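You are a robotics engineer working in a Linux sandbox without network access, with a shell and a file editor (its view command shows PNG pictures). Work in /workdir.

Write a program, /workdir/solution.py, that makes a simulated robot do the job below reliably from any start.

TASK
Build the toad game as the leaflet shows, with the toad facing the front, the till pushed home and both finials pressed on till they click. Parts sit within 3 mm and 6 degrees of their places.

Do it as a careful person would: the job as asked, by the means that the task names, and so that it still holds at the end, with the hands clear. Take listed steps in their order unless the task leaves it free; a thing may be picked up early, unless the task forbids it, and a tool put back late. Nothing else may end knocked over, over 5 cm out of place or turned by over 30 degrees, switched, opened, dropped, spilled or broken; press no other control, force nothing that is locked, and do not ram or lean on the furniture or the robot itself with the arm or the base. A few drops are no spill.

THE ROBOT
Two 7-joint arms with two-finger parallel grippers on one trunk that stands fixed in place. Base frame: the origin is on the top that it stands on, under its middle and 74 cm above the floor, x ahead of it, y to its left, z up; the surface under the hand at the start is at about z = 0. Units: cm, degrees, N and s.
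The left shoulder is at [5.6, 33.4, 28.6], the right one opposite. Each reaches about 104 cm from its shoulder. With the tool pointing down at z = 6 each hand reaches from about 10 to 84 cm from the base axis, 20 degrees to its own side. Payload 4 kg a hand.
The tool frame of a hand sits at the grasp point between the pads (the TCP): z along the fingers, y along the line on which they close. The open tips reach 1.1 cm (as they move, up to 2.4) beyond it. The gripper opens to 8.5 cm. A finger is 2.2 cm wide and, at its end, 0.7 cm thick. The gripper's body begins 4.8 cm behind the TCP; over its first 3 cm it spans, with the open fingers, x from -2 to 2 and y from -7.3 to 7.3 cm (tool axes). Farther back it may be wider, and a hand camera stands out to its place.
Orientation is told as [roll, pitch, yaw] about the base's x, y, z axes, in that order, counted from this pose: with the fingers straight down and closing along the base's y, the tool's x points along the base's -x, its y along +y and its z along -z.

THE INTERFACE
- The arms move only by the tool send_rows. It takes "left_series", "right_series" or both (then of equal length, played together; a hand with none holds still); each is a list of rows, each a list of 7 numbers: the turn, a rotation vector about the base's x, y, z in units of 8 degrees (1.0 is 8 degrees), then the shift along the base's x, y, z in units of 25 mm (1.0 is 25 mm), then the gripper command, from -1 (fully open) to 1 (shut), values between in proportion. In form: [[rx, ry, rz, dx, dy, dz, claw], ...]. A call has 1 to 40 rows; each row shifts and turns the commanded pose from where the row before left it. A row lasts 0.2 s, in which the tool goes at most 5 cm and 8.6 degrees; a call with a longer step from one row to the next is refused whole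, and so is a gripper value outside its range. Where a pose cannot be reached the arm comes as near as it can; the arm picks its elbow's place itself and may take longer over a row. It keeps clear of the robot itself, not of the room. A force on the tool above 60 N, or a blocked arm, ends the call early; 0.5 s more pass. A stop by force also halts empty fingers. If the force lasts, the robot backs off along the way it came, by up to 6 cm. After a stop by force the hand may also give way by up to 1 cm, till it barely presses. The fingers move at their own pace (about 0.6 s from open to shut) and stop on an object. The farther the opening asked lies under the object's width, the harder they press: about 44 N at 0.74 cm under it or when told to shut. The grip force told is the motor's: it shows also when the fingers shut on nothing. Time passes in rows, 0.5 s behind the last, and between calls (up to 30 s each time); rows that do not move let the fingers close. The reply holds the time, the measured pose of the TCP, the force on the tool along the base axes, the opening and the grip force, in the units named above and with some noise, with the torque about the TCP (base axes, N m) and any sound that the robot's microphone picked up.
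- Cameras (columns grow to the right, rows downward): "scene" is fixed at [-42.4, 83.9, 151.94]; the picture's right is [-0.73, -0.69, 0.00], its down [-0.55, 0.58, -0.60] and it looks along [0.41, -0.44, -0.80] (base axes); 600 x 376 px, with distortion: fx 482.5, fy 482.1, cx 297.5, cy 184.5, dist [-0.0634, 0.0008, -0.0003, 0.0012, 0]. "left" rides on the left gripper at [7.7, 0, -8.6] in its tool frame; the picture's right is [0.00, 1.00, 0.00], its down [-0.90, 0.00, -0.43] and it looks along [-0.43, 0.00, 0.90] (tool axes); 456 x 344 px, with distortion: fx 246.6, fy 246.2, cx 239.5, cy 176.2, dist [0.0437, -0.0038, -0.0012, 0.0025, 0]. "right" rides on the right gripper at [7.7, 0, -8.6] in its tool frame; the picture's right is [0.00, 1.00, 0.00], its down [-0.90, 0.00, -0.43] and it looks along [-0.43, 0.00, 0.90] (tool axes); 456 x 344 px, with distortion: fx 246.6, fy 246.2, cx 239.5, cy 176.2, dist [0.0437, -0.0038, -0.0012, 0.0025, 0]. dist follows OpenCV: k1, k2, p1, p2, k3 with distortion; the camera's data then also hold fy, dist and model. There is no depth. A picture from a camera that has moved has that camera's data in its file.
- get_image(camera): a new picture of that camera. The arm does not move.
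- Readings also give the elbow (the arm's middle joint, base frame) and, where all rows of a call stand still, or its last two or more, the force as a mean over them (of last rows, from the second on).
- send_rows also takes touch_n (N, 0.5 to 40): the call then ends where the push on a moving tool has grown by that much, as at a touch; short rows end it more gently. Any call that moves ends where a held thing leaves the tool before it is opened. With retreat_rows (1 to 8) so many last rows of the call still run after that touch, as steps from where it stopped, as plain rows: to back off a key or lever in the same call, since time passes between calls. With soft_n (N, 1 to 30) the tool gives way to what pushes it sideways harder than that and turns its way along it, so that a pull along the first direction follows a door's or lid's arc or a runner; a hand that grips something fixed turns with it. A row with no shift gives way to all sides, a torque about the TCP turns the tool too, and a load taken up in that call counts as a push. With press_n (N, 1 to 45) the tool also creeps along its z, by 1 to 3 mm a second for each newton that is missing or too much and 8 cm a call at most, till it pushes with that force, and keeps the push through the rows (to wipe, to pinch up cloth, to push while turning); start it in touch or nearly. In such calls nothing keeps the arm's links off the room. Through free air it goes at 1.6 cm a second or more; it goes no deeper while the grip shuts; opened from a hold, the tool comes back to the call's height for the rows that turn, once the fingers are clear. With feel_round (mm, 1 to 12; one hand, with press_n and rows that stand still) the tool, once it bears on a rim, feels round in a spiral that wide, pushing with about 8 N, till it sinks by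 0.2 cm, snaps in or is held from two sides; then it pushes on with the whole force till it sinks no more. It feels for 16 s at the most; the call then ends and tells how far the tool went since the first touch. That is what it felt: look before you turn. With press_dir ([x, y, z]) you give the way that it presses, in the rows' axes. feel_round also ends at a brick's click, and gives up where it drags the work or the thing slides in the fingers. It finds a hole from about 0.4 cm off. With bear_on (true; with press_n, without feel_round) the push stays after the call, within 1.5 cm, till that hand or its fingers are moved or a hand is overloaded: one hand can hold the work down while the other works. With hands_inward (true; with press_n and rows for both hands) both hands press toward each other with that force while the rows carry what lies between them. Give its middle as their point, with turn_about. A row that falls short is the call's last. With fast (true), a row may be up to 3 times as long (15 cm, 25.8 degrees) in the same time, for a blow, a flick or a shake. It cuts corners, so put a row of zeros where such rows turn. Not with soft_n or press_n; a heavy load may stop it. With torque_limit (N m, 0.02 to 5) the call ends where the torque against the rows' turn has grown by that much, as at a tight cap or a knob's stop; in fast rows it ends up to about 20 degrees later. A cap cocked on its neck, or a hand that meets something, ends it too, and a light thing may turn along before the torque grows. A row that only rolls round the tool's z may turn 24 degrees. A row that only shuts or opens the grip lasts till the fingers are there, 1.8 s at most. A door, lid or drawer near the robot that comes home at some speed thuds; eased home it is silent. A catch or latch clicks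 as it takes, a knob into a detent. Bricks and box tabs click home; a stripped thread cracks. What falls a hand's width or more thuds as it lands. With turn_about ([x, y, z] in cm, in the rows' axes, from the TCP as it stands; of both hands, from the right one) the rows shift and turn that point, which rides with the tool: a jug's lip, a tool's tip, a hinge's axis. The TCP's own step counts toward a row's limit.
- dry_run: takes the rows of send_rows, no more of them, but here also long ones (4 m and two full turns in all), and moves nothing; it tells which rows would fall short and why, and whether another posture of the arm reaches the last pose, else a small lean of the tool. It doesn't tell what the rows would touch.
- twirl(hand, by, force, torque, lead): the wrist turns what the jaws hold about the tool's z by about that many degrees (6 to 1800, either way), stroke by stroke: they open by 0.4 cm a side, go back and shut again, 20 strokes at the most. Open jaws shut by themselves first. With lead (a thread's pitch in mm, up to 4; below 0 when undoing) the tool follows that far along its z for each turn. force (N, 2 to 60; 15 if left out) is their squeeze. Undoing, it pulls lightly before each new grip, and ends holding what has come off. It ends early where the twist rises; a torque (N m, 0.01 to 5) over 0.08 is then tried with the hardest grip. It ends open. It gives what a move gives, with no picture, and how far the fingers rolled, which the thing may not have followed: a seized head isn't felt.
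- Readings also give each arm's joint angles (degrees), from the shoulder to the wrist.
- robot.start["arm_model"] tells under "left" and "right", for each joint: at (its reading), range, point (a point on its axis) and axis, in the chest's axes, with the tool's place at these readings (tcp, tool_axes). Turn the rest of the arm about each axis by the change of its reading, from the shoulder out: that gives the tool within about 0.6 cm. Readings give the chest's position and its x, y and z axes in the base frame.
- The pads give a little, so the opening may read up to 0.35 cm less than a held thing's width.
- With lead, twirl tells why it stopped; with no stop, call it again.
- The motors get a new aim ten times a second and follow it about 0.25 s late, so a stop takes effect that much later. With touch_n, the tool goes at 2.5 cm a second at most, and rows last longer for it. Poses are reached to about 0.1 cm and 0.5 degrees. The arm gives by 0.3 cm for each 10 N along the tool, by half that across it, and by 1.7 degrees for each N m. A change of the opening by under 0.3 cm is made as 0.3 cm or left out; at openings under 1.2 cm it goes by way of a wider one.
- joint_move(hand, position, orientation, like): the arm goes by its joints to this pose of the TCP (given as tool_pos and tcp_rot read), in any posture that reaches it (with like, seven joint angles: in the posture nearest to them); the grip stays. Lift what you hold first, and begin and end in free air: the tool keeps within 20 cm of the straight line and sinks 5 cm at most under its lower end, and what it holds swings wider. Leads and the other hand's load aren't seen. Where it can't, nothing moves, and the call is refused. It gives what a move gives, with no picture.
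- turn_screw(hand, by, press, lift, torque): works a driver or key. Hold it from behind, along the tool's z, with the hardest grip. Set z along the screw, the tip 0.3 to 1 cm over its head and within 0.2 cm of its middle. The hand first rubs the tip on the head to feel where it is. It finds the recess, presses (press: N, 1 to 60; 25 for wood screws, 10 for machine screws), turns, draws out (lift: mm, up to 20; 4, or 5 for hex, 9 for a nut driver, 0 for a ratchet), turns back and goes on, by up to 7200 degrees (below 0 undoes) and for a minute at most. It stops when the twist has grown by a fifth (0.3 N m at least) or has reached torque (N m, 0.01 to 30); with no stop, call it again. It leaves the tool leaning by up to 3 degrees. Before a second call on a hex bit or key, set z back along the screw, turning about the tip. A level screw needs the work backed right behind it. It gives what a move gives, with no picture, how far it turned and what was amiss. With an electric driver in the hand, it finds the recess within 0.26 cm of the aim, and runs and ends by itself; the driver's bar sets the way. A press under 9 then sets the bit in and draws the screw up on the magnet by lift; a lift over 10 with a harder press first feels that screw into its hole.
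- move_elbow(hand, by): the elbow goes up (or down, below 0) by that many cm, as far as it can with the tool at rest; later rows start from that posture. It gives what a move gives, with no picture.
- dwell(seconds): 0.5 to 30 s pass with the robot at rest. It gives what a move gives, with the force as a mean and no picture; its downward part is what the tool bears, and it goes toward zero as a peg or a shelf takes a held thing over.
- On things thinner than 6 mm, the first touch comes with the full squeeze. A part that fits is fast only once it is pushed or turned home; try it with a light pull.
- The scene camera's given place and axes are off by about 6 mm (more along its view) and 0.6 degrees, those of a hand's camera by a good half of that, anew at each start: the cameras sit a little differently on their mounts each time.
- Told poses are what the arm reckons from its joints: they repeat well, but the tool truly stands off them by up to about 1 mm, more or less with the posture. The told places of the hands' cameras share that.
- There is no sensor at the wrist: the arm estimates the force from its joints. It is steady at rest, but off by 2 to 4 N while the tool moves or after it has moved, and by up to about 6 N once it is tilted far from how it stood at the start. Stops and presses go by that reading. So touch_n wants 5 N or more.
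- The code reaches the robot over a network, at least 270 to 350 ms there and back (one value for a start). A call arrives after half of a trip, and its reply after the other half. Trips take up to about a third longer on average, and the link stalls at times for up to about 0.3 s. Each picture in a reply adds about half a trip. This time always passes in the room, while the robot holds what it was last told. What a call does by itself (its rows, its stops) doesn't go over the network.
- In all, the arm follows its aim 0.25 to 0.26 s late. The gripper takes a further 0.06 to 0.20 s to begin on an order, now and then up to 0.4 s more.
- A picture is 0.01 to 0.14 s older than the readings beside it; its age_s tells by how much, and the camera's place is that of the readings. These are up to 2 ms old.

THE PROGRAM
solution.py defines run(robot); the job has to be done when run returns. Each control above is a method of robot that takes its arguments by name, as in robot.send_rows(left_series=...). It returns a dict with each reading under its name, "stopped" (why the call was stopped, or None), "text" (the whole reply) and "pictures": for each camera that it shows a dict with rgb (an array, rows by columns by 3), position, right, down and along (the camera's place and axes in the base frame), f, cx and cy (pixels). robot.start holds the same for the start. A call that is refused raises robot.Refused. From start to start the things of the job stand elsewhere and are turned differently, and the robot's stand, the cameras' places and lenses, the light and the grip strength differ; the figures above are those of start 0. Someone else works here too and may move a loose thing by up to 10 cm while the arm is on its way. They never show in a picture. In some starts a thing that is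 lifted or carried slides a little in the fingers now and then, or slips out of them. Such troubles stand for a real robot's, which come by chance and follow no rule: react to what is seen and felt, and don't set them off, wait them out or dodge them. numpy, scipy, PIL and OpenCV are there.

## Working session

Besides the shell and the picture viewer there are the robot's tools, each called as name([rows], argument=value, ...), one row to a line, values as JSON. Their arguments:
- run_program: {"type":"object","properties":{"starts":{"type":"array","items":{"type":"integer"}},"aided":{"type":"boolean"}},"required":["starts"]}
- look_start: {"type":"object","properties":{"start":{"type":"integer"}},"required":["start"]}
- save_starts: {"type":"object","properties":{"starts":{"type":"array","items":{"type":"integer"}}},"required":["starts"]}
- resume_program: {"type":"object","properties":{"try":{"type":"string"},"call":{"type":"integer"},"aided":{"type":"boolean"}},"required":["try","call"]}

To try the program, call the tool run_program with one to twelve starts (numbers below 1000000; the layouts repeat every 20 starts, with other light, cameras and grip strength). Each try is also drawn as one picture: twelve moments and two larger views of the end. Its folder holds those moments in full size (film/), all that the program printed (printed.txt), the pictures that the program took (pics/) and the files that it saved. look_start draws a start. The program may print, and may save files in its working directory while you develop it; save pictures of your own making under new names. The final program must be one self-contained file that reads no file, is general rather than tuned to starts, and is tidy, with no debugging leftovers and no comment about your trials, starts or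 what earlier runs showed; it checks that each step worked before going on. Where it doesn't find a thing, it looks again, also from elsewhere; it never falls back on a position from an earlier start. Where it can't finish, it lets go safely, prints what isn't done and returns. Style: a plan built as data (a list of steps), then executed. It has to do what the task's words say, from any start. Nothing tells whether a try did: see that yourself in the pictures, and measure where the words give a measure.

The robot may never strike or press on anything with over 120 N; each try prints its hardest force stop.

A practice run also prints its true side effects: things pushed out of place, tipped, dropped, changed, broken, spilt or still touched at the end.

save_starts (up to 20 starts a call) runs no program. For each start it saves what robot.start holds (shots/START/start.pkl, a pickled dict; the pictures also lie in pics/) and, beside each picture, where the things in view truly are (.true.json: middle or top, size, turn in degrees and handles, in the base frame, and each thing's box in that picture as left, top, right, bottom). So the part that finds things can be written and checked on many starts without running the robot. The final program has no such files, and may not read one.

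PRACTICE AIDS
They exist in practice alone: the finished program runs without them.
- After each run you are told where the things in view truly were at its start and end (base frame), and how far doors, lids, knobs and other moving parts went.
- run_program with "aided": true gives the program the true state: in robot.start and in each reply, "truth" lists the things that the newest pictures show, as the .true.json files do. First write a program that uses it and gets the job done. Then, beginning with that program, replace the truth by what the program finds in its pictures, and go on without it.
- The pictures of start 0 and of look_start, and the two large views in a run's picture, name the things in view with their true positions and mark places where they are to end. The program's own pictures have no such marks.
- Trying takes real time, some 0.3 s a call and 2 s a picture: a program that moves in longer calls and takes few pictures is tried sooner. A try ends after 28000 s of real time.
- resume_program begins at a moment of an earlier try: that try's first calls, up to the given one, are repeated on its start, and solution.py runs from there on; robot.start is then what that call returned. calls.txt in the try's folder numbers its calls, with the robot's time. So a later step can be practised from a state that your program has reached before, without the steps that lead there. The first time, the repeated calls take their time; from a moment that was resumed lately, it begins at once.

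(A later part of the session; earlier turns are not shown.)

```bash
cd /workdir; cat src/d_view.py src/e_scene.py
```

```text
# ---------------------------------------------------------------------------
# Pictures
# ---------------------------------------------------------------------------

# Each material is a line of tones (log red/green, log blue/green), counted from
# the deck's cream, and the width of that line. Gloss draws a tone toward grey.
MATERIALS = {
    "cream": ([(-0.03, 0.08), (0.07, -0.12)], 0.06),
    "wood": ([(0.24, -0.12), (0.42, -0.5)], 0.06),
    "table": ([(0.3, 0.2), (0.68, -0.22), (0.87, -0.85)], 0.09),
    "brass": ([(0.25, -0.8), (0.5, -1.3), (0.9, -2.2)], 0.12),
    "green": ([(-0.6, 0.1), (-0.8, -0.35), (-1.5, -0.25)], 0.18),
    "red": ([(1.0, 0.4), (1.5, 0), (2.4, 0)], 0.15),
    "grey": ([(-0.1, 0.42), (-0.2, 0.55)], 0.1)}
LOOKS = {"tray": "wood", "paper": "grey", "pad": "grey", "red fold": "red", "wood fold": "wood", "rim": "cream"}
CREAM = np.array([0.2, -0.62])
TONE_STEP, TONE_LIMIT = 0.025, 2.5


def material_table():
    """For each tone, the chance of each material."""
    axis = np.arange(-TONE_LIMIT, TONE_LIMIT + TONE_STEP, TONE_STEP)
    tones = np.stack(np.meshgrid(axis, axis, indexing="ij"), -1)
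    scores = []
    for line, width in MATERIALS.values():
        points = np.vstack([np.linspace(a, b, 12) for a, b in zip(line, line[1:])])
        scores.append((1 + (length(tones[:, :, None] - points).min(2) / width) ** 2 / 6) ** -4)
    return np.float32(scores / np.sum(scores, 0))


MATERIAL_TABLE = material_table()


def small_motion(values):
    """A shift (three values) and a turn (three more) as one pose."""
    return shift(values[:3]) @ turn(values[3:6])


def sample(image, pixels):
    """The image's values at pixel places given as rows x columns x 2; zero outside."""
    return cv2.remap(image, pixels.astype(np.float32), None, cv2.INTER_LINEAR)


def fill(canvas, corners, value):
    outline = cv2.convexHull(np.int32(np.clip(corners, -4000, 4000) * 16))
    cv2.fillConvexPoly(canvas, outline, value, shift=4)


def camera_pose(picture):
    pose = shift(picture["position"])
    pose[:3, :3] = Rotation.from_matrix(np.array([picture["right"], picture["down"], picture["along"]]).T).as_matrix()
    return pose


class Camera:
    """What is known of a hand camera: its told mount, that mount's error and its colour cast."""

    def __init__(self, picture, tool):
        self.mount = inv(tool) @ camera_pose(picture)
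        self.error, self.cream = np.eye(4), CREAM


class View:
    """One picture from a hand camera, with the hand as it then stood."""

    def __init__(self, picture, camera, gap, reading):
        self.camera, self.told, self.gap, self.reading = camera, camera_pose(picture), gap, reading
        self.focal = np.array([picture["f"], picture.get("fy", picture["f"])])
        self.centre = np.array([picture["cx"], picture["cy"]])
        self.dist = np.array(picture.get("dist", np.zeros(5)), float)
        self.light = cv2.GaussianBlur(((picture["rgb"].astype(np.float32) + 0.5) / 256) ** 2.2, (0, 0), 0.6)
        logs = np.log(self.light + 0.002)
        self.tones = logs[..., [0, 2]] - logs[..., [1]]
        self.develop()

    def develop(self):
        """Applies the camera's calibration and sorts the pixels by material."""
        self.pose, self.tool = self.told @ self.camera.error, self.told @ inv(self.camera.mount)
        self.eye, self.hand = self.pose[:3, 3], [Body(shape, self.tool) for shape in gripper_shapes(round(self.gap, 1))]
        cells = np.rint((np.clip(self.tones - self.camera.cream, -TONE_LIMIT, TONE_LIMIT) + TONE_LIMIT) / TONE_STEP)
        chance = dict(zip(MATERIALS, MATERIAL_TABLE[:, cells[..., 0].astype(int), cells[..., 1].astype(int)]))
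        brightness = self.light[..., 1]
        deck = np.average(brightness, weights=chance["cream"] * brightness + 1e-9)
        chance["dark"] = 1 / (1 + (brightness / np.float32(0.25 * deck)) ** 4)
        chance["cream"] = chance["rim"] = chance["cream"] * (1 - chance["dark"])
        chance["red fold"], chance["wood fold"] = chance["red"], chance["wood"] + chance["table"] + chance["brass"]
        chance["paper"] = chance["grey"] * np.clip(brightness / 0.1 - 1, 0, 1)
        darkest = cv2.erode(cv2.blur(brightness, (3, 3)), np.ones((25, 25), np.uint8))
        chance["pad"] = (0.3 + 0.7 * chance["grey"]) / (1 + (1.8 * darkest / brightness) ** 6)
        chance["tray"] = chance["wood"] + chance["brass"] + chance["red"]
        chance["brass"] = np.maximum(chance["brass"], 0.45 * np.clip(10 * self.light[..., 0] - 7.5, 0, 1))
        self.chance = chance
        self.open = 1 - self.covered(patches(self.hand), 3)

    def project(self, points):
        local = (points - self.eye) @ self.pose[:3, :3]
        x, y = np.clip(np.moveaxis(local[..., :2] / np.maximum(local[..., 2:], 1e-3), -1, 0), -3, 3)
        k1, k2, p1, p2, k3 = self.dist
        r = np.minimum(x * x + y * y, 2)
        gain = 1 + r * (k1 + r * (k2 + r * k3))
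        return np.stack([x * gain + 2 * p1 * x * y + p2 * (r + 2 * x * x),
                         y * gain + 2 * p2 * x * y + p1 * (r + 2 * y * y)], -1) * self.focal + self.centre

    def covered(self, solids, margin):
        """One where these solids, grown by some pixels, show in the picture, else zero."""
        canvas = np.zeros(self.light.shape[:2], np.float32)
        for solid in solids:
            if np.min((solid.points - self.eye) @ self.pose[:3, 2]) > 1:
                fill(canvas, self.project(solid.points), 1.0)
        return cv2.dilate(canvas, np.ones((2 * margin + 1,) * 2, np.uint8))


# ---------------------------------------------------------------------------
# Finding things by their coloured silhouettes
# ---------------------------------------------------------------------------

Match = namedtuple("Match", "score share seen pose")


class Evidence:
    """What some views show round a place, laid out on a level grid through it.

    Pixels that the hand or the given solids cover count neither for nor against anything.
    """

    def __init__(self, views, solids, middle, half, cell):
        self.middle, self.cell = np.array(middle, float), cell
        self.half = np.ceil(np.broadcast_to(half, 2) / cell).astype(int)
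        xs, ys = (np.arange(-n, n + 1) * cell for n in self.half)
        self.grid = np.stack(np.meshgrid(xs, ys, 0.0), -1)[:, :, 0] + middle
        self.layers = []
        for view in views:
            pixels = view.project(self.grid)
            known = sample(view.open * (1 - view.covered(solids, 1)), pixels)
            if known.any():
                self.layers.append((view, pixels, known, {}))

    @staticmethod
    def votes(layer, colour):
        view, pixels, known, cache = layer
        if colour not in cache:
            cache[colour] = known * (1.75 * sample(view.chance[colour], pixels) - 0.75)
        return cache[colour]

    def blobs(self, colour, area):
        """Middles of the patches of this colour on which the views agree, the largest first."""
        votes = sum(self.votes(layer, colour) for layer in self.layers)
        seen = sum(layer[2] for layer in self.layers)
        _, _, stats, middles = cv2.connectedComponentsWithStats(
            np.uint8(votes > np.maximum(0.4 * seen, 0.4) * np.ones(self.grid.shape[:2])))
        areas = stats[:, cv2.CC_STAT_AREA] * self.cell ** 2
        return [self.middle + np.r_[(middles[label] - self.half) * self.cell, 0]
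                for label in 1 + np.argsort(-areas[1:]) if areas[label] > area]

    def match(self, group, pose, colours, span):
        """Slides a group of bodies from a pose by up to span; gives the best fit of their colours."""
        drawing = patches(Body(shape, pose @ place) for shape, place in group)
        corners = np.vstack([patch.points for patch in drawing])
        ends = np.cumsum([len(patch.points) for patch in drawing])[:-1]
        steps = np.ceil(np.broadcast_to(span, 2) / self.cell).astype(int)
        total, stencils = np.zeros(2 * steps[::-1] + 1, np.float32), []
        for layer in self.layers:
            eye = layer[0].eye
            cast = eye + (corners - eye) * (eye[2] - self.middle[2]) / np.maximum(eye[2] - corners[:, 2:], 1)
            cells = (cast - self.middle)[:, :2] / self.cell + self.half
            low = np.maximum(np.floor(cells.min(0)), steps).astype(int)
            high = np.minimum(np.ceil(cells.max(0)) + 1, 2 * self.half + 1 - steps).astype(int)
            if np.any(high <= low):
                continue
            canvas = np.zeros(3 * (high - low)[::-1], np.uint8)
            for patch, corners_here in zip(drawing, np.split(3 * (cells - low) + 1, ends)):
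                if patch.normal is None or patch.normal @ (eye - patch.points[0]) > 0:
                    fill(canvas, corners_here, colours.index(patch.colour) + 1 if patch.colour in colours else 0)
            canvas = canvas[1::3, 1::3]
            window = np.s_[low[1] - steps[1]:high[1] + steps[1], low[0] - steps[0]:high[0] + steps[0]]
            for number, colour in enumerate(colours, 1):
                stencil = np.float32(canvas == number)
                if stencil.any():
                    total += cv2.matchTemplate(self.votes(layer, colour)[window], stencil, cv2.TM_CCORR)
            stencils.append((layer[2][window], canvas > 0))
        row, column = np.unravel_index(total.argmax(), total.shape)
        seen = sum(known[row:, column:][:len(used), :len(used.T)][used].sum() for known, used in stencils)
        whole = max((used.sum() for _, used in stencils), default=0)
        offset = (np.array([column, row]) - steps) * self.cell
        return Match(total.max() * self.cell ** 2, total.max() / (seen + 1), seen / (whole + 1), shift(*offset, 0) @ pose)


# ---------------------------------------------------------------------------
# Measuring things by their edges
# ---------------------------------------------------------------------------

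# A shape in a view. Its pose is placing(values), for the values that are to be measured.
Sighting = namedtuple("Sighting", "shape view placing blockers")
Outline = namedtuple("Outline", "points pixels normals weights")
Measure = namedtuple("Measure", "values doubts support")


def outline(shape, pose, view, blockers):
    """The points where a view shows a shape against another colour, or a fold of a wall; their pixels, normals and colours."""
    edges, eye = shape.edges, apply(inv(pose), view.eye)
    rays = eye - edges.points
    facing = np.sort([(unit(rays) * normals).sum(1) for normals in (edges.first, edges.second)], axis=0)
    folds = (facing[0] > 0.12) & np.isin(edges.colours, ("red", "wood")) & ((edges.first * edges.second).sum(1) < 0.5)
    edges = edges._replace(colours=np.char.add(edges.colours, np.where(folds, " fold", "")))
    chosen = np.flatnonzero(folds | (facing[0] * facing[1] < 0))
    pixels = view.project(apply(pose, edges.points[chosen]))
    chosen = chosen[np.all((pixels > 5) & (pixels < np.array(view.light.shape[1::-1]) - 6), axis=1)]
    points, tangents, first, second, colours = (column[chosen] for column in edges)
    across = np.cross(rays[chosen], tangents)
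    beside = points + 0.006 * across * np.sign((across * (first + second)).sum(1, keepdims=True))
    hits = [other.entry(apply(inv(place), view.eye), apply(inv(place) @ pose, np.vstack([points, beside])))
            for other, place in [Body(shape, pose), *blockers]]
    shares, met = (np.array(column) for column in zip(*hits))
    backdrop = np.where(np.isfinite(shares.min(0)), met[shares.argmin(0), np.arange(2 * len(points))], "")
    ranges = length(rays[chosen])
    clear = (shares.min(0)[:len(points)] > 1 - 0.06 / ranges) & (backdrop[len(points):] != colours)
    clear &= length(across) > 0.2 * ranges
    pixels, ahead, outside = (view.project(apply(pose, places[clear])) for places in (
        points, points + 0.01 * tangents, beside))
    normals = unit((ahead - pixels)[:, ::-1] * (1, -1))
    normals *= np.sign(((outside - pixels) * normals).sum(1, keepdims=True))
    return points[clear], pixels, normals, colours[clear]


def trace(shape, pose, view, blockers, reach):
    """Looks across the expected outline, so many pixels each way, for the edge of the thing's colour."""
    points, pixels, normals, colours = outline(shape, pose, view, blockers)
    offsets, weights = np.zeros(len(points)), np.zeros(len(points))
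    steps = np.arange(-reach - 2.5, reach + 2.6, 0.5)
    for colour in set(colours):
        own = colours == colour
        places = pixels[own, None] + steps[:, None] * normals[own, None]
        light, chance = sample(view.light, places), sample(view.chance[colour], places)
        tone = np.exp(np.insert(MATERIALS[LOOKS.get(colour, colour)][0][1] + view.camera.cream, 1, 0))
        rise = light[:, 2:] - light[:, :-2]
        fold = colour.endswith("fold")
        shading = 0.6 if fold else 0.75
        rise = length(rise - shading * (rise @ unit(tone))[..., None] * unit(tone))[:, 3:-3]
        before, peak, after = rise[:, :-2], rise[:, 1:-1], rise[:, 2:]
        fitting = (0.05 + chance[:, :-10]) * (chance[:, 10:] if fold else 1.1 - chance[:, 10:])
        merit = (peak >= before) * (peak > after) * peak * fitting * (1 - 0.4 * (steps[5:-5] / reach) ** 2)
        best = np.arange(len(merit)), merit.argmax(1)
        bend = np.minimum(before[best] - 2 * peak[best] + after[best], -1e-9)
        offsets[own] = steps[5:-5][best[1]] + np.clip(0.25 * (before[best] - after[best]) / bend, -0.25, 0.25)
        grain = 0.0015 + 0.01 * light.mean((1, 2))
        weights[own] = (merit[best] > 0) * fitting[best] / (1 + (grain / (peak[best] + 1e-9)) ** 2)
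    return Outline(points, pixels + offsets[:, None] * normals, normals, weights)


def measure(sightings, spreads, reaches=(5, 2.5, 1.5)):
    """The values at which the shapes' outlines lie on the pictures' edges.

    The spreads tell how far each value is expected to lie from zero.
    """
    spreads = np.array(spreads, float)
    free = np.flatnonzero(spreads)
    values = np.zeros(len(spreads))
    for reach in reaches:
        traces = [trace(shape, placing(values), view, blockers, reach) for shape, view, placing, blockers in sightings]

        def misses(trial):
            return np.concatenate([((s.view.project(apply(s.placing(trial), t.points)) - t.pixels) * t.normals).sum(1)
                                   for s, t in zip(sightings, traces)])

        miss = misses(values)
        slopes = np.array([misses(values + 0.01 * step) - miss for step in np.diag(spreads)[free]]).T / 0.01
        trust = np.concatenate([t.weights * 300 / (20 + t.weights.sum()) for t in traces])
        change = np.zeros(len(free))
        for width in np.geomspace(reach, 0.25 * reach, 6):
            closeness = 1 / (1 + ((miss + slopes @ change) / width) ** 2) ** 2
            weighted = slopes.T * trust * closeness
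            normal = weighted @ slopes + np.eye(len(free))
            change = np.linalg.solve(normal, -weighted @ miss - values[free] / spreads[free])
        values[free] += change * spreads[free]
    doubts = np.zeros(len(spreads))
    doubts[free] = np.sqrt(np.diag(inv(normal))) * spreads[free]
    near = np.abs(miss + slopes @ change) < 1
    return Measure(values, doubts, np.concatenate([t.weights for t in traces])[near].sum() / (len(miss) + 5))


def nudged(body, values):
    """A body's pose after a small motion about its middle, along the base's axes."""
    return about(apply(body.pose, body.shape.middle), small_motion(values)) @ body.pose


def settle(body, views, spreads, blockers=(), reaches=(5, 2.5, 1.5)):
    """A body's pose as its edges in the views give it, and how well they support it."""
    found = measure([Sighting(body.shape, view, partial(nudged, body), [*view.hand, *blockers]) for view in views],
                    spreads, reaches)
    return nudged(body, found.values), found


def calibrate(camera, views, cabinet):
    """Finds a camera's mount error and colour cast, and the cabinet's pose. False if the views disagree.

    The cabinet fixes the camera's bearing from afar, the hand's own pads from close by.
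    """
    def shown(view, error):
        return view.pose @ inv(view.pose @ small_motion(error))

    def cabinet_pose(number, values):
        arm_error = np.r_[values[12:15], 0, 0, 0] + values[15 + 6 * number:][:6]
        return shown(views[number], values[6:12] + arm_error) @ nudged(cabinet, values)

    def pads_pose(view, values):
        return shown(view, values[6:12]) @ view.tool

    far = [Sighting(CABINET, view, partial(cabinet_pose, number), view.hand) for number, view in enumerate(views)]
    near = [Sighting(PADS, view, partial(pads_pose, view), ()) for view in views]
    spreads = [1, 1, 0, 0, 0, 3] + [0.4] * 6 + [0.12] * 3 + [0.04] * 6 * len(views)
    for sightings, reaches in (far, (9, 6, 3)), (far + near, (7, 5, 3, 2, 1.5)):
        found = measure(sightings, spreads, reaches)
        if found.support < 0.4:
            return False
        cabinet.pose, camera.error = nudged(cabinet, found.values), camera.error @ small_motion(found.values[6:12])
        for view in views:
            view.develop()
    deck = apply(cabinet.pose, [[(x, y, DECK) for x in np.linspace(-4, 4, 9) for y in (-8, -2, -1, 0, 6, 7, 8)]])
    tones = np.vstack([sample(view.tones, view.project(deck))[sample(view.open, view.project(deck)) > 0.99]
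                       for view in views])
    camera.cream = np.median(tones, axis=0)
    for view in views:
        view.develop()
    return True


# ---------------------------------------------------------------------------
# What is on the table
# ---------------------------------------------------------------------------

class Thing:
    """A part or a piece of the furnishing, and where it was last seen."""

    def __init__(self, kind, pose):
        self.kind, self.shape, self.pose, self.lost = kind, kind.shape, pose, False

    def __iter__(self):
        return iter((self.shape, self.pose))

    @property
    def middle(self):
        return apply(self.pose, self.shape.middle)


class Fitted(Thing):
    """A part in its seat: it goes where the cabinet goes. It isn't fast while it still needs a push."""

    def __init__(self, kind, seat, cabinet, fast=True):
        self.kind, self.shape, self.seat, self.cabinet, self.fast = kind, kind.shape, seat, cabinet, fast

    @property
    def pose(self):
        return self.cabinet.pose @ self.seat


def solids_of(bodies, above=-np.inf):
    return [patch for patch in patches(bodies) if patch.normal is None and patch.points[:, 2].max() > above]


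def best_match(evidence, group, poses, colours, span):
    return max((evidence.match(group, pose, colours, span) for pose in poses), key=lambda match: match.score)


def sharpen(kind, group, match, views, solids, turns):
    """Searches finely round a rough match."""
    radius = kind.shape.radius
    for span in (0.3 * radius, 0.1 * radius):
        middle = apply(match.pose, kind.shape.middle)
        evidence = Evidence(views, solids, middle, 2 * radius, min(0.25, radius / 22))
        poses = [about(middle, turn(Z, angle)) @ match.pose for angle in turns]
        match, turns = best_match(evidence, group, poses, kind.colours, span), np.divide(turns, 3)
    return match


def identify(kind, views, solids, place):
    """The way in which a part of this kind, resting near a place, explains the pixels best."""
    group, radius, rough = [Body(kind.shape, SAME)], kind.shape.radius, []
    for rotation, period in kind.rests:
        rest = resting(kind.shape, rotation)
        evidence = Evidence(views, solids, place + apply(rest, kind.shape.middle), 2.5 * radius + 2, radius / 12)
        poses = [shift(place) @ turn(Z, angle) @ rest for angle in range(0, period, 15)]
        rough.append(best_match(evidence, group, poses, kind.colours, 2 + radius / 4))
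    return sharpen(kind, group, max(rough, key=lambda match: match.score), views, solids, (-10, -5, 0, 5, 10))


class Scene:
    """The furnishing, the loose parts and the parts already fitted to the cabinet."""

    def __init__(self):
        self.furnishing, self.loose, self.fitted = {}, [], {}

    @property
    def cabinet(self):
        return self.furnishing["cabinet"].pose

    def game(self):
        """The cabinet and what is fitted to it, in the cabinet's frame."""
        return [Body(CABINET, SAME)] + [Body(part.shape, part.seat) for part in self.fitted.values()]

    def bodies(self, *without):
        things = [*self.furnishing.values(), *self.loose, *self.fitted.values()]
        return [Body(*thing) for thing in things if thing not in without]

    def ground(self, point):
        """Height of what a part would stand on here."""
        tops = [0.0]
        for name, top in ("board", 0.8), ("rack", 0.8), ("cabinet", DECK):
            if name in self.furnishing:
                shape, pose = self.furnishing[name]
                if np.all(np.abs(apply(inv(pose), point)[:2]) < shape.corners.max(0)[:2]):
                    tops.append(top)
        return max(tops)

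    def missing(self):
        known = [part.kind.name for part in [*self.loose, *self.fitted.values()]]
        return [kind for name, kind in KINDS.items() if known.count(name) < kind.count]

    def agreement(self, thing, views, span=0.5):
        """How well the views bear out that a thing is still where it was."""
        radius = thing.shape.radius
        others = solids_of(self.bodies(thing), lowest(*thing) + 1)
        evidence = Evidence(views, others, thing.middle, 2 * radius, min(0.25, radius / 22))
        return evidence.match([Body(thing.shape, SAME)], thing.pose, thing.kind.colours, span)

    def gone(self, thing, views):
        match = self.agreement(thing, views)
        return match.seen > 0.5 and match.share < 0.15

    def find_furnishing(self, kind, views):
        """Searches the whole table for the cabinet, a tray or the leaflet."""
        old = self.furnishing.get(kind.name)
        group = self.game() if kind.shape is CABINET else [Body(kind.shape, SAME)]
        solids = solids_of(self.loose, DECK) if kind.shape is CABINET else solids_of(self.bodies(old))
        if kind.shape is CABINET and any("red" in part.kind.colours for part in self.fitted.values()):
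            kind = replace(kind, colours=["red", "brass", "dark", "green"])     # the walls tint the deck
        x = 58 if kind.shape is LEAFLET else 33
        evidence = Evidence(views, solids, (x, 0, kind.shape.middle[2]), (50, 80), 0.7)
        poses = [shift(x, 0, 0) @ turn(Z, angle) for angle in range(0, kind.rests[0][1], 10)]
        match = best_match(evidence, group, poses, kind.colours, (20, 50))
        flips = [match, match._replace(pose=match.pose @ HALF_TURN)][:1 + (kind.shape is CABINET)]
        match = max((sharpen(kind, group, flip, views, solids, (-6, -3, 0, 3, 6)) for flip in flips),
                    key=lambda flip: flip.score)
        if match.share > 0.25 and match.seen > 0.3:
            rim_near = kind.shape is BOARD and match.pose[0, 1] < 0
            thing = self.furnishing.setdefault(kind.name, Thing(kind, SAME))
            thing.pose, thing.lost = match.pose @ HALF_TURN if rim_near else match.pose, False
            return True
        return False

    def find_parts(self, views, around, half):
        """Searches round a place for the parts whose whereabouts aren't known, the best fits first."""
        for colour in "red", "brass":
            count = None
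            while count != len(self.loose) and (wanted := [kind for kind in self.missing() if kind.colours[0] == colour]):
                count, spots = len(self.loose), self.spots(views, colour, around, half)[:2 * len(wanted) + 3]
                fits = [(identify(kind, views, *spot), kind, number) for number, spot in enumerate(spots) for kind in wanted]
                used = set()
                for match, kind, number in sorted(fits, key=lambda fit: -fit[0].score):
                    if number not in used and kind in self.missing() and match.share > 0.25:
                        used.add(number)
                        again = self.agreement(Thing(kind, match.pose), views)
                        if again.score > 0.6 * match.score and again.seen > 0.5:
                            self.loose.append(Thing(kind, again.pose))

    def spots(self, views, colour, around, half):
        """Places with pixels of a colour that nothing known explains, each with the solids that may hide it."""
        found = []
        for level in 0, DECK:
            solids = solids_of(self.bodies(), level + 1) + solids_of(self.loose)
            for place in Evidence(views, solids, (*around[:2], level + 2), half, 0.25).blobs(colour, 1):
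                if abs(self.ground(place) - level) < 1:
                    found.append((solids, np.r_[place[:2], self.ground(place)]))
        return found

    def refine(self, thing, views):
        """Brings a thing's pose in line with its edges; gives how well they support it."""
        upright = slope(thing.pose[:3, 2]) < 3
        spreads = (0.4, 0.4, 0, 0, 0, 6) if upright else (0.4, 0.4, 0.12, 4, 4, 8)
        thing.pose, found = settle(thing, views, spreads, self.bodies(thing))
        if thing.shape is FINIAL and not upright:
            thing.pose = thing.pose @ turn(Z, heading(thing.pose[2]) - 90)
        return found.support
```

```bash
cd /workdir; cat src/k_kin.py src/l_arm.py src/m_plan.py
```

```text
# ---------------------------------------------------------------------------
# Arm kinematics
# ---------------------------------------------------------------------------

class Chain:
    """The joints of one arm, used to choose postures well inside their ranges."""

    REST = np.array([0.0, 20, -30, 90, 0, 70, 0])
    PULL = np.array([0.02, 0.1, 1.0, 0.0, 0.1, 0.05, 0.0])
    MARGIN = np.array([15.0, 15, 15, 5, 15, 8, 14])

    def __init__(self, model, chest):
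        self.zero = np.array(model["at"])
        self.low, self.high = np.array(model["range"]).T
        self.points = apply(chest, model["point"])
        self.axes = unit(np.array(model["axis"]) @ chest[:3, :3].T)
        tool = shift(model["tcp"])
        tool[:3, :3] = Rotation.from_matrix(np.array(model["tool_axes"]).T).as_matrix()
        self.tool = chest @ tool

    def forward(self, angles):
        """Tool pose, and a point and an axis for each joint."""
        motion, points, axes = np.eye(4), [], []
        for point, axis, angle in zip(self.points, self.axes, angles - self.zero):
            points.append(apply(motion, point))
            axes.append(motion[:3, :3] @ axis)
            step = turn(axis, angle)
            step[:3, 3] = point - step[:3, :3] @ point
            motion = motion @ step
        return motion @ self.tool, np.array(points), np.array(axes)

    def follow(self, goal, angles, relax=False):
        """Angles near the given ones that come close to the goal, and whether they are a valid answer.

        With relax, the spare freedom moves the arm toward its rest posture.
        """
        low, high = self.low + self.MARGIN, self.high - self.MARGIN
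        for _ in range(60):
            pose, points, axes = self.forward(angles)
            error = np.r_[goal[:3, 3] - pose[:3, 3], rotvec(goal @ inv(pose)) / 2]
            jacobian = np.c_[np.radians(np.cross(axes, pose[:3, 3] - points)), axes / 2].T
            excess = np.clip(angles, low, high) - angles
            pull = self.PULL * 1e-3 * relax
            stiff = 0.05 * (excess != 0) * relax
            step = np.linalg.solve(30 * jacobian.T @ jacobian + np.diag(pull + stiff + 1e-3),
                                   30 * jacobian.T @ error + pull * (self.REST - angles) + stiff * excess)
            angles = angles + step * min(1, 25 / np.abs(step).max(initial=1e-9))
            if np.abs(step).max() < 0.3:
                break
        inside = np.all((angles > self.low + 1) & (angles < self.high - 1))
        return angles, inside and length(error) < 0.3

    def postures(self, goal):
        """Easy postures that reach the goal, the easiest first."""
        wrist = goal[:3, 3] - 31 * goal[:3, 2] - self.points[1]
        seed = self.REST.copy()
        seed[0] = self.zero[0]
        _, points, axes = self.forward(seed)
        seed[0] += axes[0, 2] * ((heading(wrist) - heading(points[5] - points[1]) + 180) % 360 - 180)
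        pose, _, axes = self.forward(seed)
        roll = rotvec(align(goal[:3, 2], pose[:3, 2]) @ goal @ inv(pose)) @ axes[6]
        answers = [self.follow(goal, np.r_[seed[:6], last], relax=True)
                   for last in (roll - 360, roll, roll + 360) if abs(last) < 235]
        return sorted((angles for angles, valid in answers if valid), key=self.strain)

    def strain(self, angles):
        room = np.minimum(angles - self.low, self.high - angles) / self.MARGIN
        straight_wrist = max(0, 1 - abs(angles[5]) / 20)
        return (self.PULL @ ((angles - self.REST) / 90) ** 2
                + np.sum(np.maximum(0, 1.3 - room) ** 2) + 2 * straight_wrist)


# ---------------------------------------------------------------------------
# One arm
# ---------------------------------------------------------------------------

OPEN, SHUT = 8.5, 0.0
TOUCH = 7       # the force that counts as a touch


class Setback(Exception):
    """Something didn't go as planned."""


def raised(pose, height):
    """The pose, lifted to at least this height."""
    return shift(0, 0, max(0, height - pose[2, 3])) @ pose


def between(start, goal, pace):
    """Poses that lead from one pose to another in steps of a row."""
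    distance, angle = apart(start, goal)
    count = int(np.ceil(max(distance / pace, angle / 7.5, 1)))
    return [blend(start, goal, share) for share in np.arange(1, count + 1) / count]


class Arm:
    """Moves a hand and keeps its latest readings.

    `tool` is the measured pose and `sent` the pose that the arm has been told to hold.
    A part in the hand is `part`, held by `grip`.
    """

    def __init__(self, robot, side):
        self.robot, self.side = robot, side
        self.outward = 1 if side == "left" else -1
        self.opening, self.part, self.grip, self.parked = OPEN, None, None, False
        self.offset = np.zeros(3)
        self.read(robot.start)
        chest = shift(robot.start["chest position"])
        chest[:3, :3] = np.array(robot.start["chest axes"]).T
        self.chain = Chain(robot.start["arm_model"][side], chest)
        self.camera = Camera(robot.start["pictures"][side], self.tool)

    def read(self, reply, sent=None):
        self.tool = shift(reply[f"{self.side}_tool_pos"] + self.offset)
        self.tool[:3, :3] = Rotation.from_euler("xyz", reply[f"{self.side}_tcp_rot"], degrees=True).as_matrix()
        self.sent = self.tool = self.tool @ DOWN
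        self.angles = np.array(reply[f"{self.side}_joint angles"])
        self.gap, self.force = reply[f"{self.side}_finger_gap"], np.array(reply[f"{self.side}_ft_force"])
        self.stopped = reply["stopped"]
        self.heard = " ".join(line for line in reply["text"].splitlines() if line.startswith("heard"))
        if sent is not None and not self.stopped and self.at(sent, 0.25, 0.7):
            self.sent = shift((self.tool - sent)[:3, 3] / 2) @ sent
        if self.part:
            self.part.pose = self.tool @ inv(self.grip.tool)
            if self.gap < 0.25:
                name, self.part.lost, self.part = self.part.kind.name, True, None
                raise Setback(f"the {name} slipped out of the fingers")

    def look(self):
        return View(self.robot.get_image(camera=self.side)["pictures"][self.side], self.camera, self.gap, self.tool)

    def reconcile(self, views):
        """The tool's readings are off by a fixed shift. Views with the hand turned tell it from the camera's mount."""
        rows = np.vstack([np.c_[view.reading[:3, :3], X, Y] for view in views])
        answer = np.linalg.lstsq(rows, np.ravel([(view.told - view.reading)[:3, 3] for view in views]), rcond=None)[0]
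        turns = Rotation.from_matrix([view.reading[:3, :3].T @ view.told[:3, :3] for view in views])
        self.camera.mount = shift(answer[:3]) @ turn(turns.mean().as_rotvec(degrees=True))
        offset = np.r_[answer[3:], 0]
        self.offset, self.tool, self.sent = self.offset + offset, shift(offset) @ self.tool, shift(offset) @ self.sent
        for view in views:
            view.develop()

    def at(self, pose, distance=0.5, angle=1.0):
        return np.all(np.less(apart(self.tool, pose), (distance, angle)))

    def fits(self, grip):
        """Whether the fingers stand as they do on a part that is so gripped."""
        return abs(self.gap - grip.width + 0.05) < 0.22

    def play(self, poses, **options):
        """Sends the hand through poses that lie a row apart. False if it was stopped or fell short."""
        for first in range(0, len(poses), 40):
            chunk = poses[first:first + 40]
            rows = [[*(rotvec(b @ inv(a)) / 8).tolist(), *((b - a)[:3, 3] / 2.5).tolist(), 1 - 2 * self.opening / OPEN]
                    for a, b in zip([self.sent] + chunk, chunk)]
            self.read(self.robot.send_rows(**{f"{self.side}_series": rows}, **options), chunk[-1])
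            if self.stopped or not self.at(chunk[-1], 2, 3):
                return False
        return True

    def glide(self, goal, pace=3.5, **options):
        return self.play(between(self.sent, goal, pace), **options)

    def go(self, goal, pace=3.5, **options):
        """Goes straight to a pose in free air."""
        if self.glide(goal, pace, **options) and not self.at(goal, 0.25) and length(self.force) < TOUCH + 2:
            self.glide(goal, pace, **options)
        if self.stopped or not self.at(goal):
            raise Setback(f"the {self.side} hand didn't get where it was sent")

    def move(self, offset, pace=3.5):
        self.go(shift(offset) @ self.sent, pace)

    def feel(self, goal, pace=0.4, touch=TOUCH):
        """Goes toward a pose till the hand meets something; a touch that gives way again doesn't count."""
        for _ in range(4):
            before = self.tool
            if self.glide(goal, pace, touch_n=touch) or self.at(before, 0.08):
                break

    def press(self, force, rows=3, **options):
        """Pushes along the tool, then lets the push off."""
        self.play([self.sent] * rows, press_n=force, **options)
        heard = self.heard
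        self.glide(self.sent @ shift(0, 0, -0.03 * force - 0.3), 1)
        return heard

    def close_in(self, goal):
        """Goes to a pose nearby as exactly as the arm can. It skips very small steps, hence the detours."""
        self.go(goal, 1.5)
        for _ in range(3):
            error = goal - self.tool
            if length(error[:2, 3]) > 0.06 or abs(error[2, 3]) > 0.1 or abs(rotvec(inv(goal) @ self.tool)[2]) > 0.15:
                self.play([shift(0, 0, 0.2) @ goal @ turn(Z, 0.7), goal])

    def set_fingers(self, opening):
        self.opening = min(opening, OPEN)
        self.play([self.sent])

    def swing(self, goal):
        """Poses that lead straight to the goal, rolling the way that ends in an easy posture; and that posture."""
        postures = self.chain.postures(goal)
        if not postures:
            raise Setback(f"a place is out of the {self.side} arm's reach")
        posture = min(postures, key=lambda angles: self.chain.strain(angles) + abs(angles[6] - self.angles[6]) / 300)
        unrolled = align(self.sent[:3, 2], goal[:3, 2]) @ self.sent
        unrolled[:3, 3] = goal[:3, 3]
        wanted = posture[6] - self.chain.follow(unrolled, self.angles)[0][6]
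        roll = rotvec(inv(unrolled) @ goal)[2]
        roll += 360 * np.round((wanted * self.chain.axes[6] @ self.chain.tool[:3, 2] - roll) / 360)
        distance, angle = apart(self.sent, unrolled)
        shares = np.linspace(0, 1, 2 + int(max(distance / (3.5 if self.part else 4.3), np.hypot(angle, roll) / 7.4)))
        return [blend(self.sent, unrolled, share) @ turn(Z, roll * share) for share in shares], posture

    def strain(self, tool):
        """How awkward a pose is for this arm."""
        postures = self.chain.postures(tool)
        return self.chain.strain(postures[0]) + max(0, -self.outward * tool[1, 3]) / 25 if postures else np.inf

    def cramped(self, posture):
        return self.chain.strain(self.angles) > self.chain.strain(posture) + 1.2

    def twisted(self):
        """Whether the shoulder is wound so far from rest that rows would soon meet a joint's limit."""
        return abs(self.angles[2] - Chain.REST[2]) > 95 or abs(self.angles[0]) > 135

    def rearrange(self, goal, posture):
        """Goes by the joints, to take up an easy posture."""
        orientation = Rotation.from_matrix((goal @ DOWN)[:3, :3]).as_euler("xyz", degrees=True)
        self.read(self.robot.joint_move(hand=self.side, position=goal[:3, 3].tolist(),
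                                        orientation=orientation.tolist(), like=posture.tolist()))


# ---------------------------------------------------------------------------
# Choosing grips and ways
# ---------------------------------------------------------------------------

# A way to take or leave a part: its pose, the fingers' opening there, and whether that is its seat.
Hold = namedtuple("Hold", "cost pose opening seated", defaults=[False])
Carry = namedtuple("Carry", "cost arm part grip source")
LIFTS = (0.4, 1.5, 3, 6, 10)
OVER_GAME = 24      # a height at which the hand is over the game
CLEAR_HEIGHT = 34   # and one at which it is over everything with any part
STEEPEST = 56       # the most that the hand leans
AJAR = 0.8          # how far from home the till is let go
GAP = 0.35          # between a part and the cabinet when they are lined up


def cheapest(options):
    return min(filter(None, options), key=lambda option: option.cost, default=None)


def room(tools, gap, obstacles, enough=0.6):
    """How far the hand stays from the table and the obstacles at these poses; its body needs more."""
    least = enough
    for shape, margin in zip(gripper_shapes(round(gap, 1)), (0, 0.35)):
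        bodies = [Body(shape, tool) for tool in tools]
        least = min(least, clearance(bodies, obstacles, enough + margin) - margin,
                    min(lowest(*body) for body in bodies) - margin)
    return least


class Planner:
    """Finds how a part gets to its seat: straight, or set down and taken anew on the way.

    It remembers what it has worked out, so it serves for one state of the scene only.
    """

    def __init__(self, scene, arms, part, step, cabinet):
        self.arms, self.part, self.step, self.cabinet = arms, part, step, cabinet
        self.around = scene.bodies(part, scene.furnishing["cabinet"], *scene.fitted.values()) + [Body(STAND, SAME)]
        self.obstacles = self.around + [Body(shape, cabinet @ place) for shape, place in scene.game()]
        self.known = {}

    def remembered(self, work, *key):
        key = tuple(item.round(2).tobytes() if isinstance(item, np.ndarray) else item for item in key)
            self.known[key] = work()

    def hold(self, arm, pose, grip):
        """How the hand takes or leaves the part at this pose, from above; None if it can't."""
        tool = pose @ grip.tool
        lean = slope(-tool[:3, 2])
        if lean > STEEPEST or abs(tool[2, 1]) > 0.3 or room([tool], grip.width, self.obstacles) < 0.06:
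            return None
        way = [shift(0, 0, lift) @ tool for lift in LIFTS]
        for play in 0.8, 0.5, 0.3, 0.15:
            opening = min(grip.width + 2 * play, OPEN)
            free = room(way, opening, self.obstacles + [Body(self.part.shape, pose)])
            if free > min(0.5 * play, 0.25) and room([tool], opening, self.obstacles) > 0.04:
                cost = max(arm.strain(tool), arm.strain(raised(tool, OVER_GAME))) + (lean / 40) ** 2 + 0.3 / free
                return Hold(cost, pose, opening) if cost < 12 else None
        return None

    def seating(self, arm, grip):
        """The best way to bring the part, so held, into its seat."""
        def option(seat):
            if self.part.shape is not TILL:
                hold = self.hold(arm, self.cabinet @ seat, grip)
                return hold and hold._replace(seated=True)
            way = [self.cabinet @ shift(np.add(self.step.gates[0], (0, y, 0))) @ seat for y in (-GAP, 1, 3, 6 - AJAR)]
            first, last = self.hold(arm, way[0], grip), self.hold(arm, way[-1], grip)
            free = clearance([Body(TILL, pose) for pose in way], self.around, 1)
            if first and last and free > 0.2:
                return Hold(max(first.cost, last.cost) + 0.3 / free, self.cabinet @ seat, last.opening, True)
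            return None

        return self.remembered(lambda: cheapest(option(self.step.seat @ twin) for twin in self.part.kind.twins),
                               "seating", arm, grip.tool)

    def can_seat(self):
        return any(self.seating(arm, grip) for arm in self.arms for grip in self.part.kind.grips)

    def spots(self, arm):
        """Free places on an arm's side of the table, the roomy and near ones first."""
        places = np.array(list(itertools.product(range(15, 56, 4), arm.outward * np.arange(-12, 61, 4), [0.0])))
        free = np.min([shape.distance(apply(inv(pose), places + 0.4 * Z)) for shape, pose in self.obstacles], 0)
        feet = np.vstack([apply(pose, shape.corners)[:, :2] for shape, pose in self.obstacles])
        sides = ConvexHull(feet).equations      # the table reaches at least as far as the things on it
        free = np.minimum(free, 4 - np.max(places[:, :2] @ sides[:, :2].T + sides[:, 2], axis=1))
        free -= min(self.part.shape.radius, 6)
        merit = np.minimum(free, 6) - 0.12 * length(places - self.part.middle) - 0.2 * np.abs(places[:, 0] - 39)
        chosen = []
        for index in np.argsort(-merit):
            if free[index] > 0 and all(length(places[index] - place) > 9 for place in chosen):
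                chosen.append(places[index])
        return chosen[:4]

    def staging(self, arm, grip, carries):
        """Where to set down the part, so held, to get it to its seat in so many more carries."""
        kind = self.part.kind
        for rotation, _ in kind.rests:
            rest = resting(kind.shape, rotation)
            back = -(rest @ grip.tool)[:3, 2]
            rock = np.clip(slope(back) - 42, 0, kind.steady if slope(rest[:3, 2]) < 1 else 0)
            rocked = shift(0, 0, 0.1) @ resting(kind.shape, turn(unit(np.cross(back, Z)), rock) @ rotation)
            for spot in self.remembered(lambda: self.spots(arm), "spots", arm) if slope(back) - rock < STEEPEST else []:
                options = []
                for place in (shift(spot) @ turn(Z, angle) for angle in range(0, 360, 45)):
                    fits = clearance([Body(kind.shape, place @ rest)], self.obstacles, 1.1) > 1
                    hold = fits and self.hold(arm, place @ rocked, grip)
                    options += [(hold, place @ rest)] if hold else []
                for hold, landing in sorted(options, key=lambda option: option[0].cost):
                    if not carries or self.remembered(lambda: self.carry(landing, carries), "carry", landing, carries):
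                        return hold
        return None

    def onward(self, arm, grip, carries):
        return self.seating(arm, grip) if carries == 1 else self.staging(arm, grip, carries - 1)

    def carry(self, pose, carries):
        """The first of so many carries that take the part from this pose to its seat, or None."""
        takings, best = [], None
        for arm, grip in itertools.product(self.arms, self.part.kind.grips):
            if arm.outward * pose[1, 3] > -15 and (carries > 1 or self.seating(arm, grip)):
                hold = cheapest(self.hold(arm, pose @ twin, grip) for twin in self.part.kind.twins)
                takings += [Carry(hold.cost + grip.effort + arm.parked, arm, self.part, grip, hold)] if hold else []
        for taking in sorted(takings, key=lambda taking: taking.cost):
            if (not best or carries == 1) and (target := self.onward(taking.arm, taking.grip, carries)):
                best = cheapest([best, taking._replace(cost=taking.cost + target.cost)])
        return best
```

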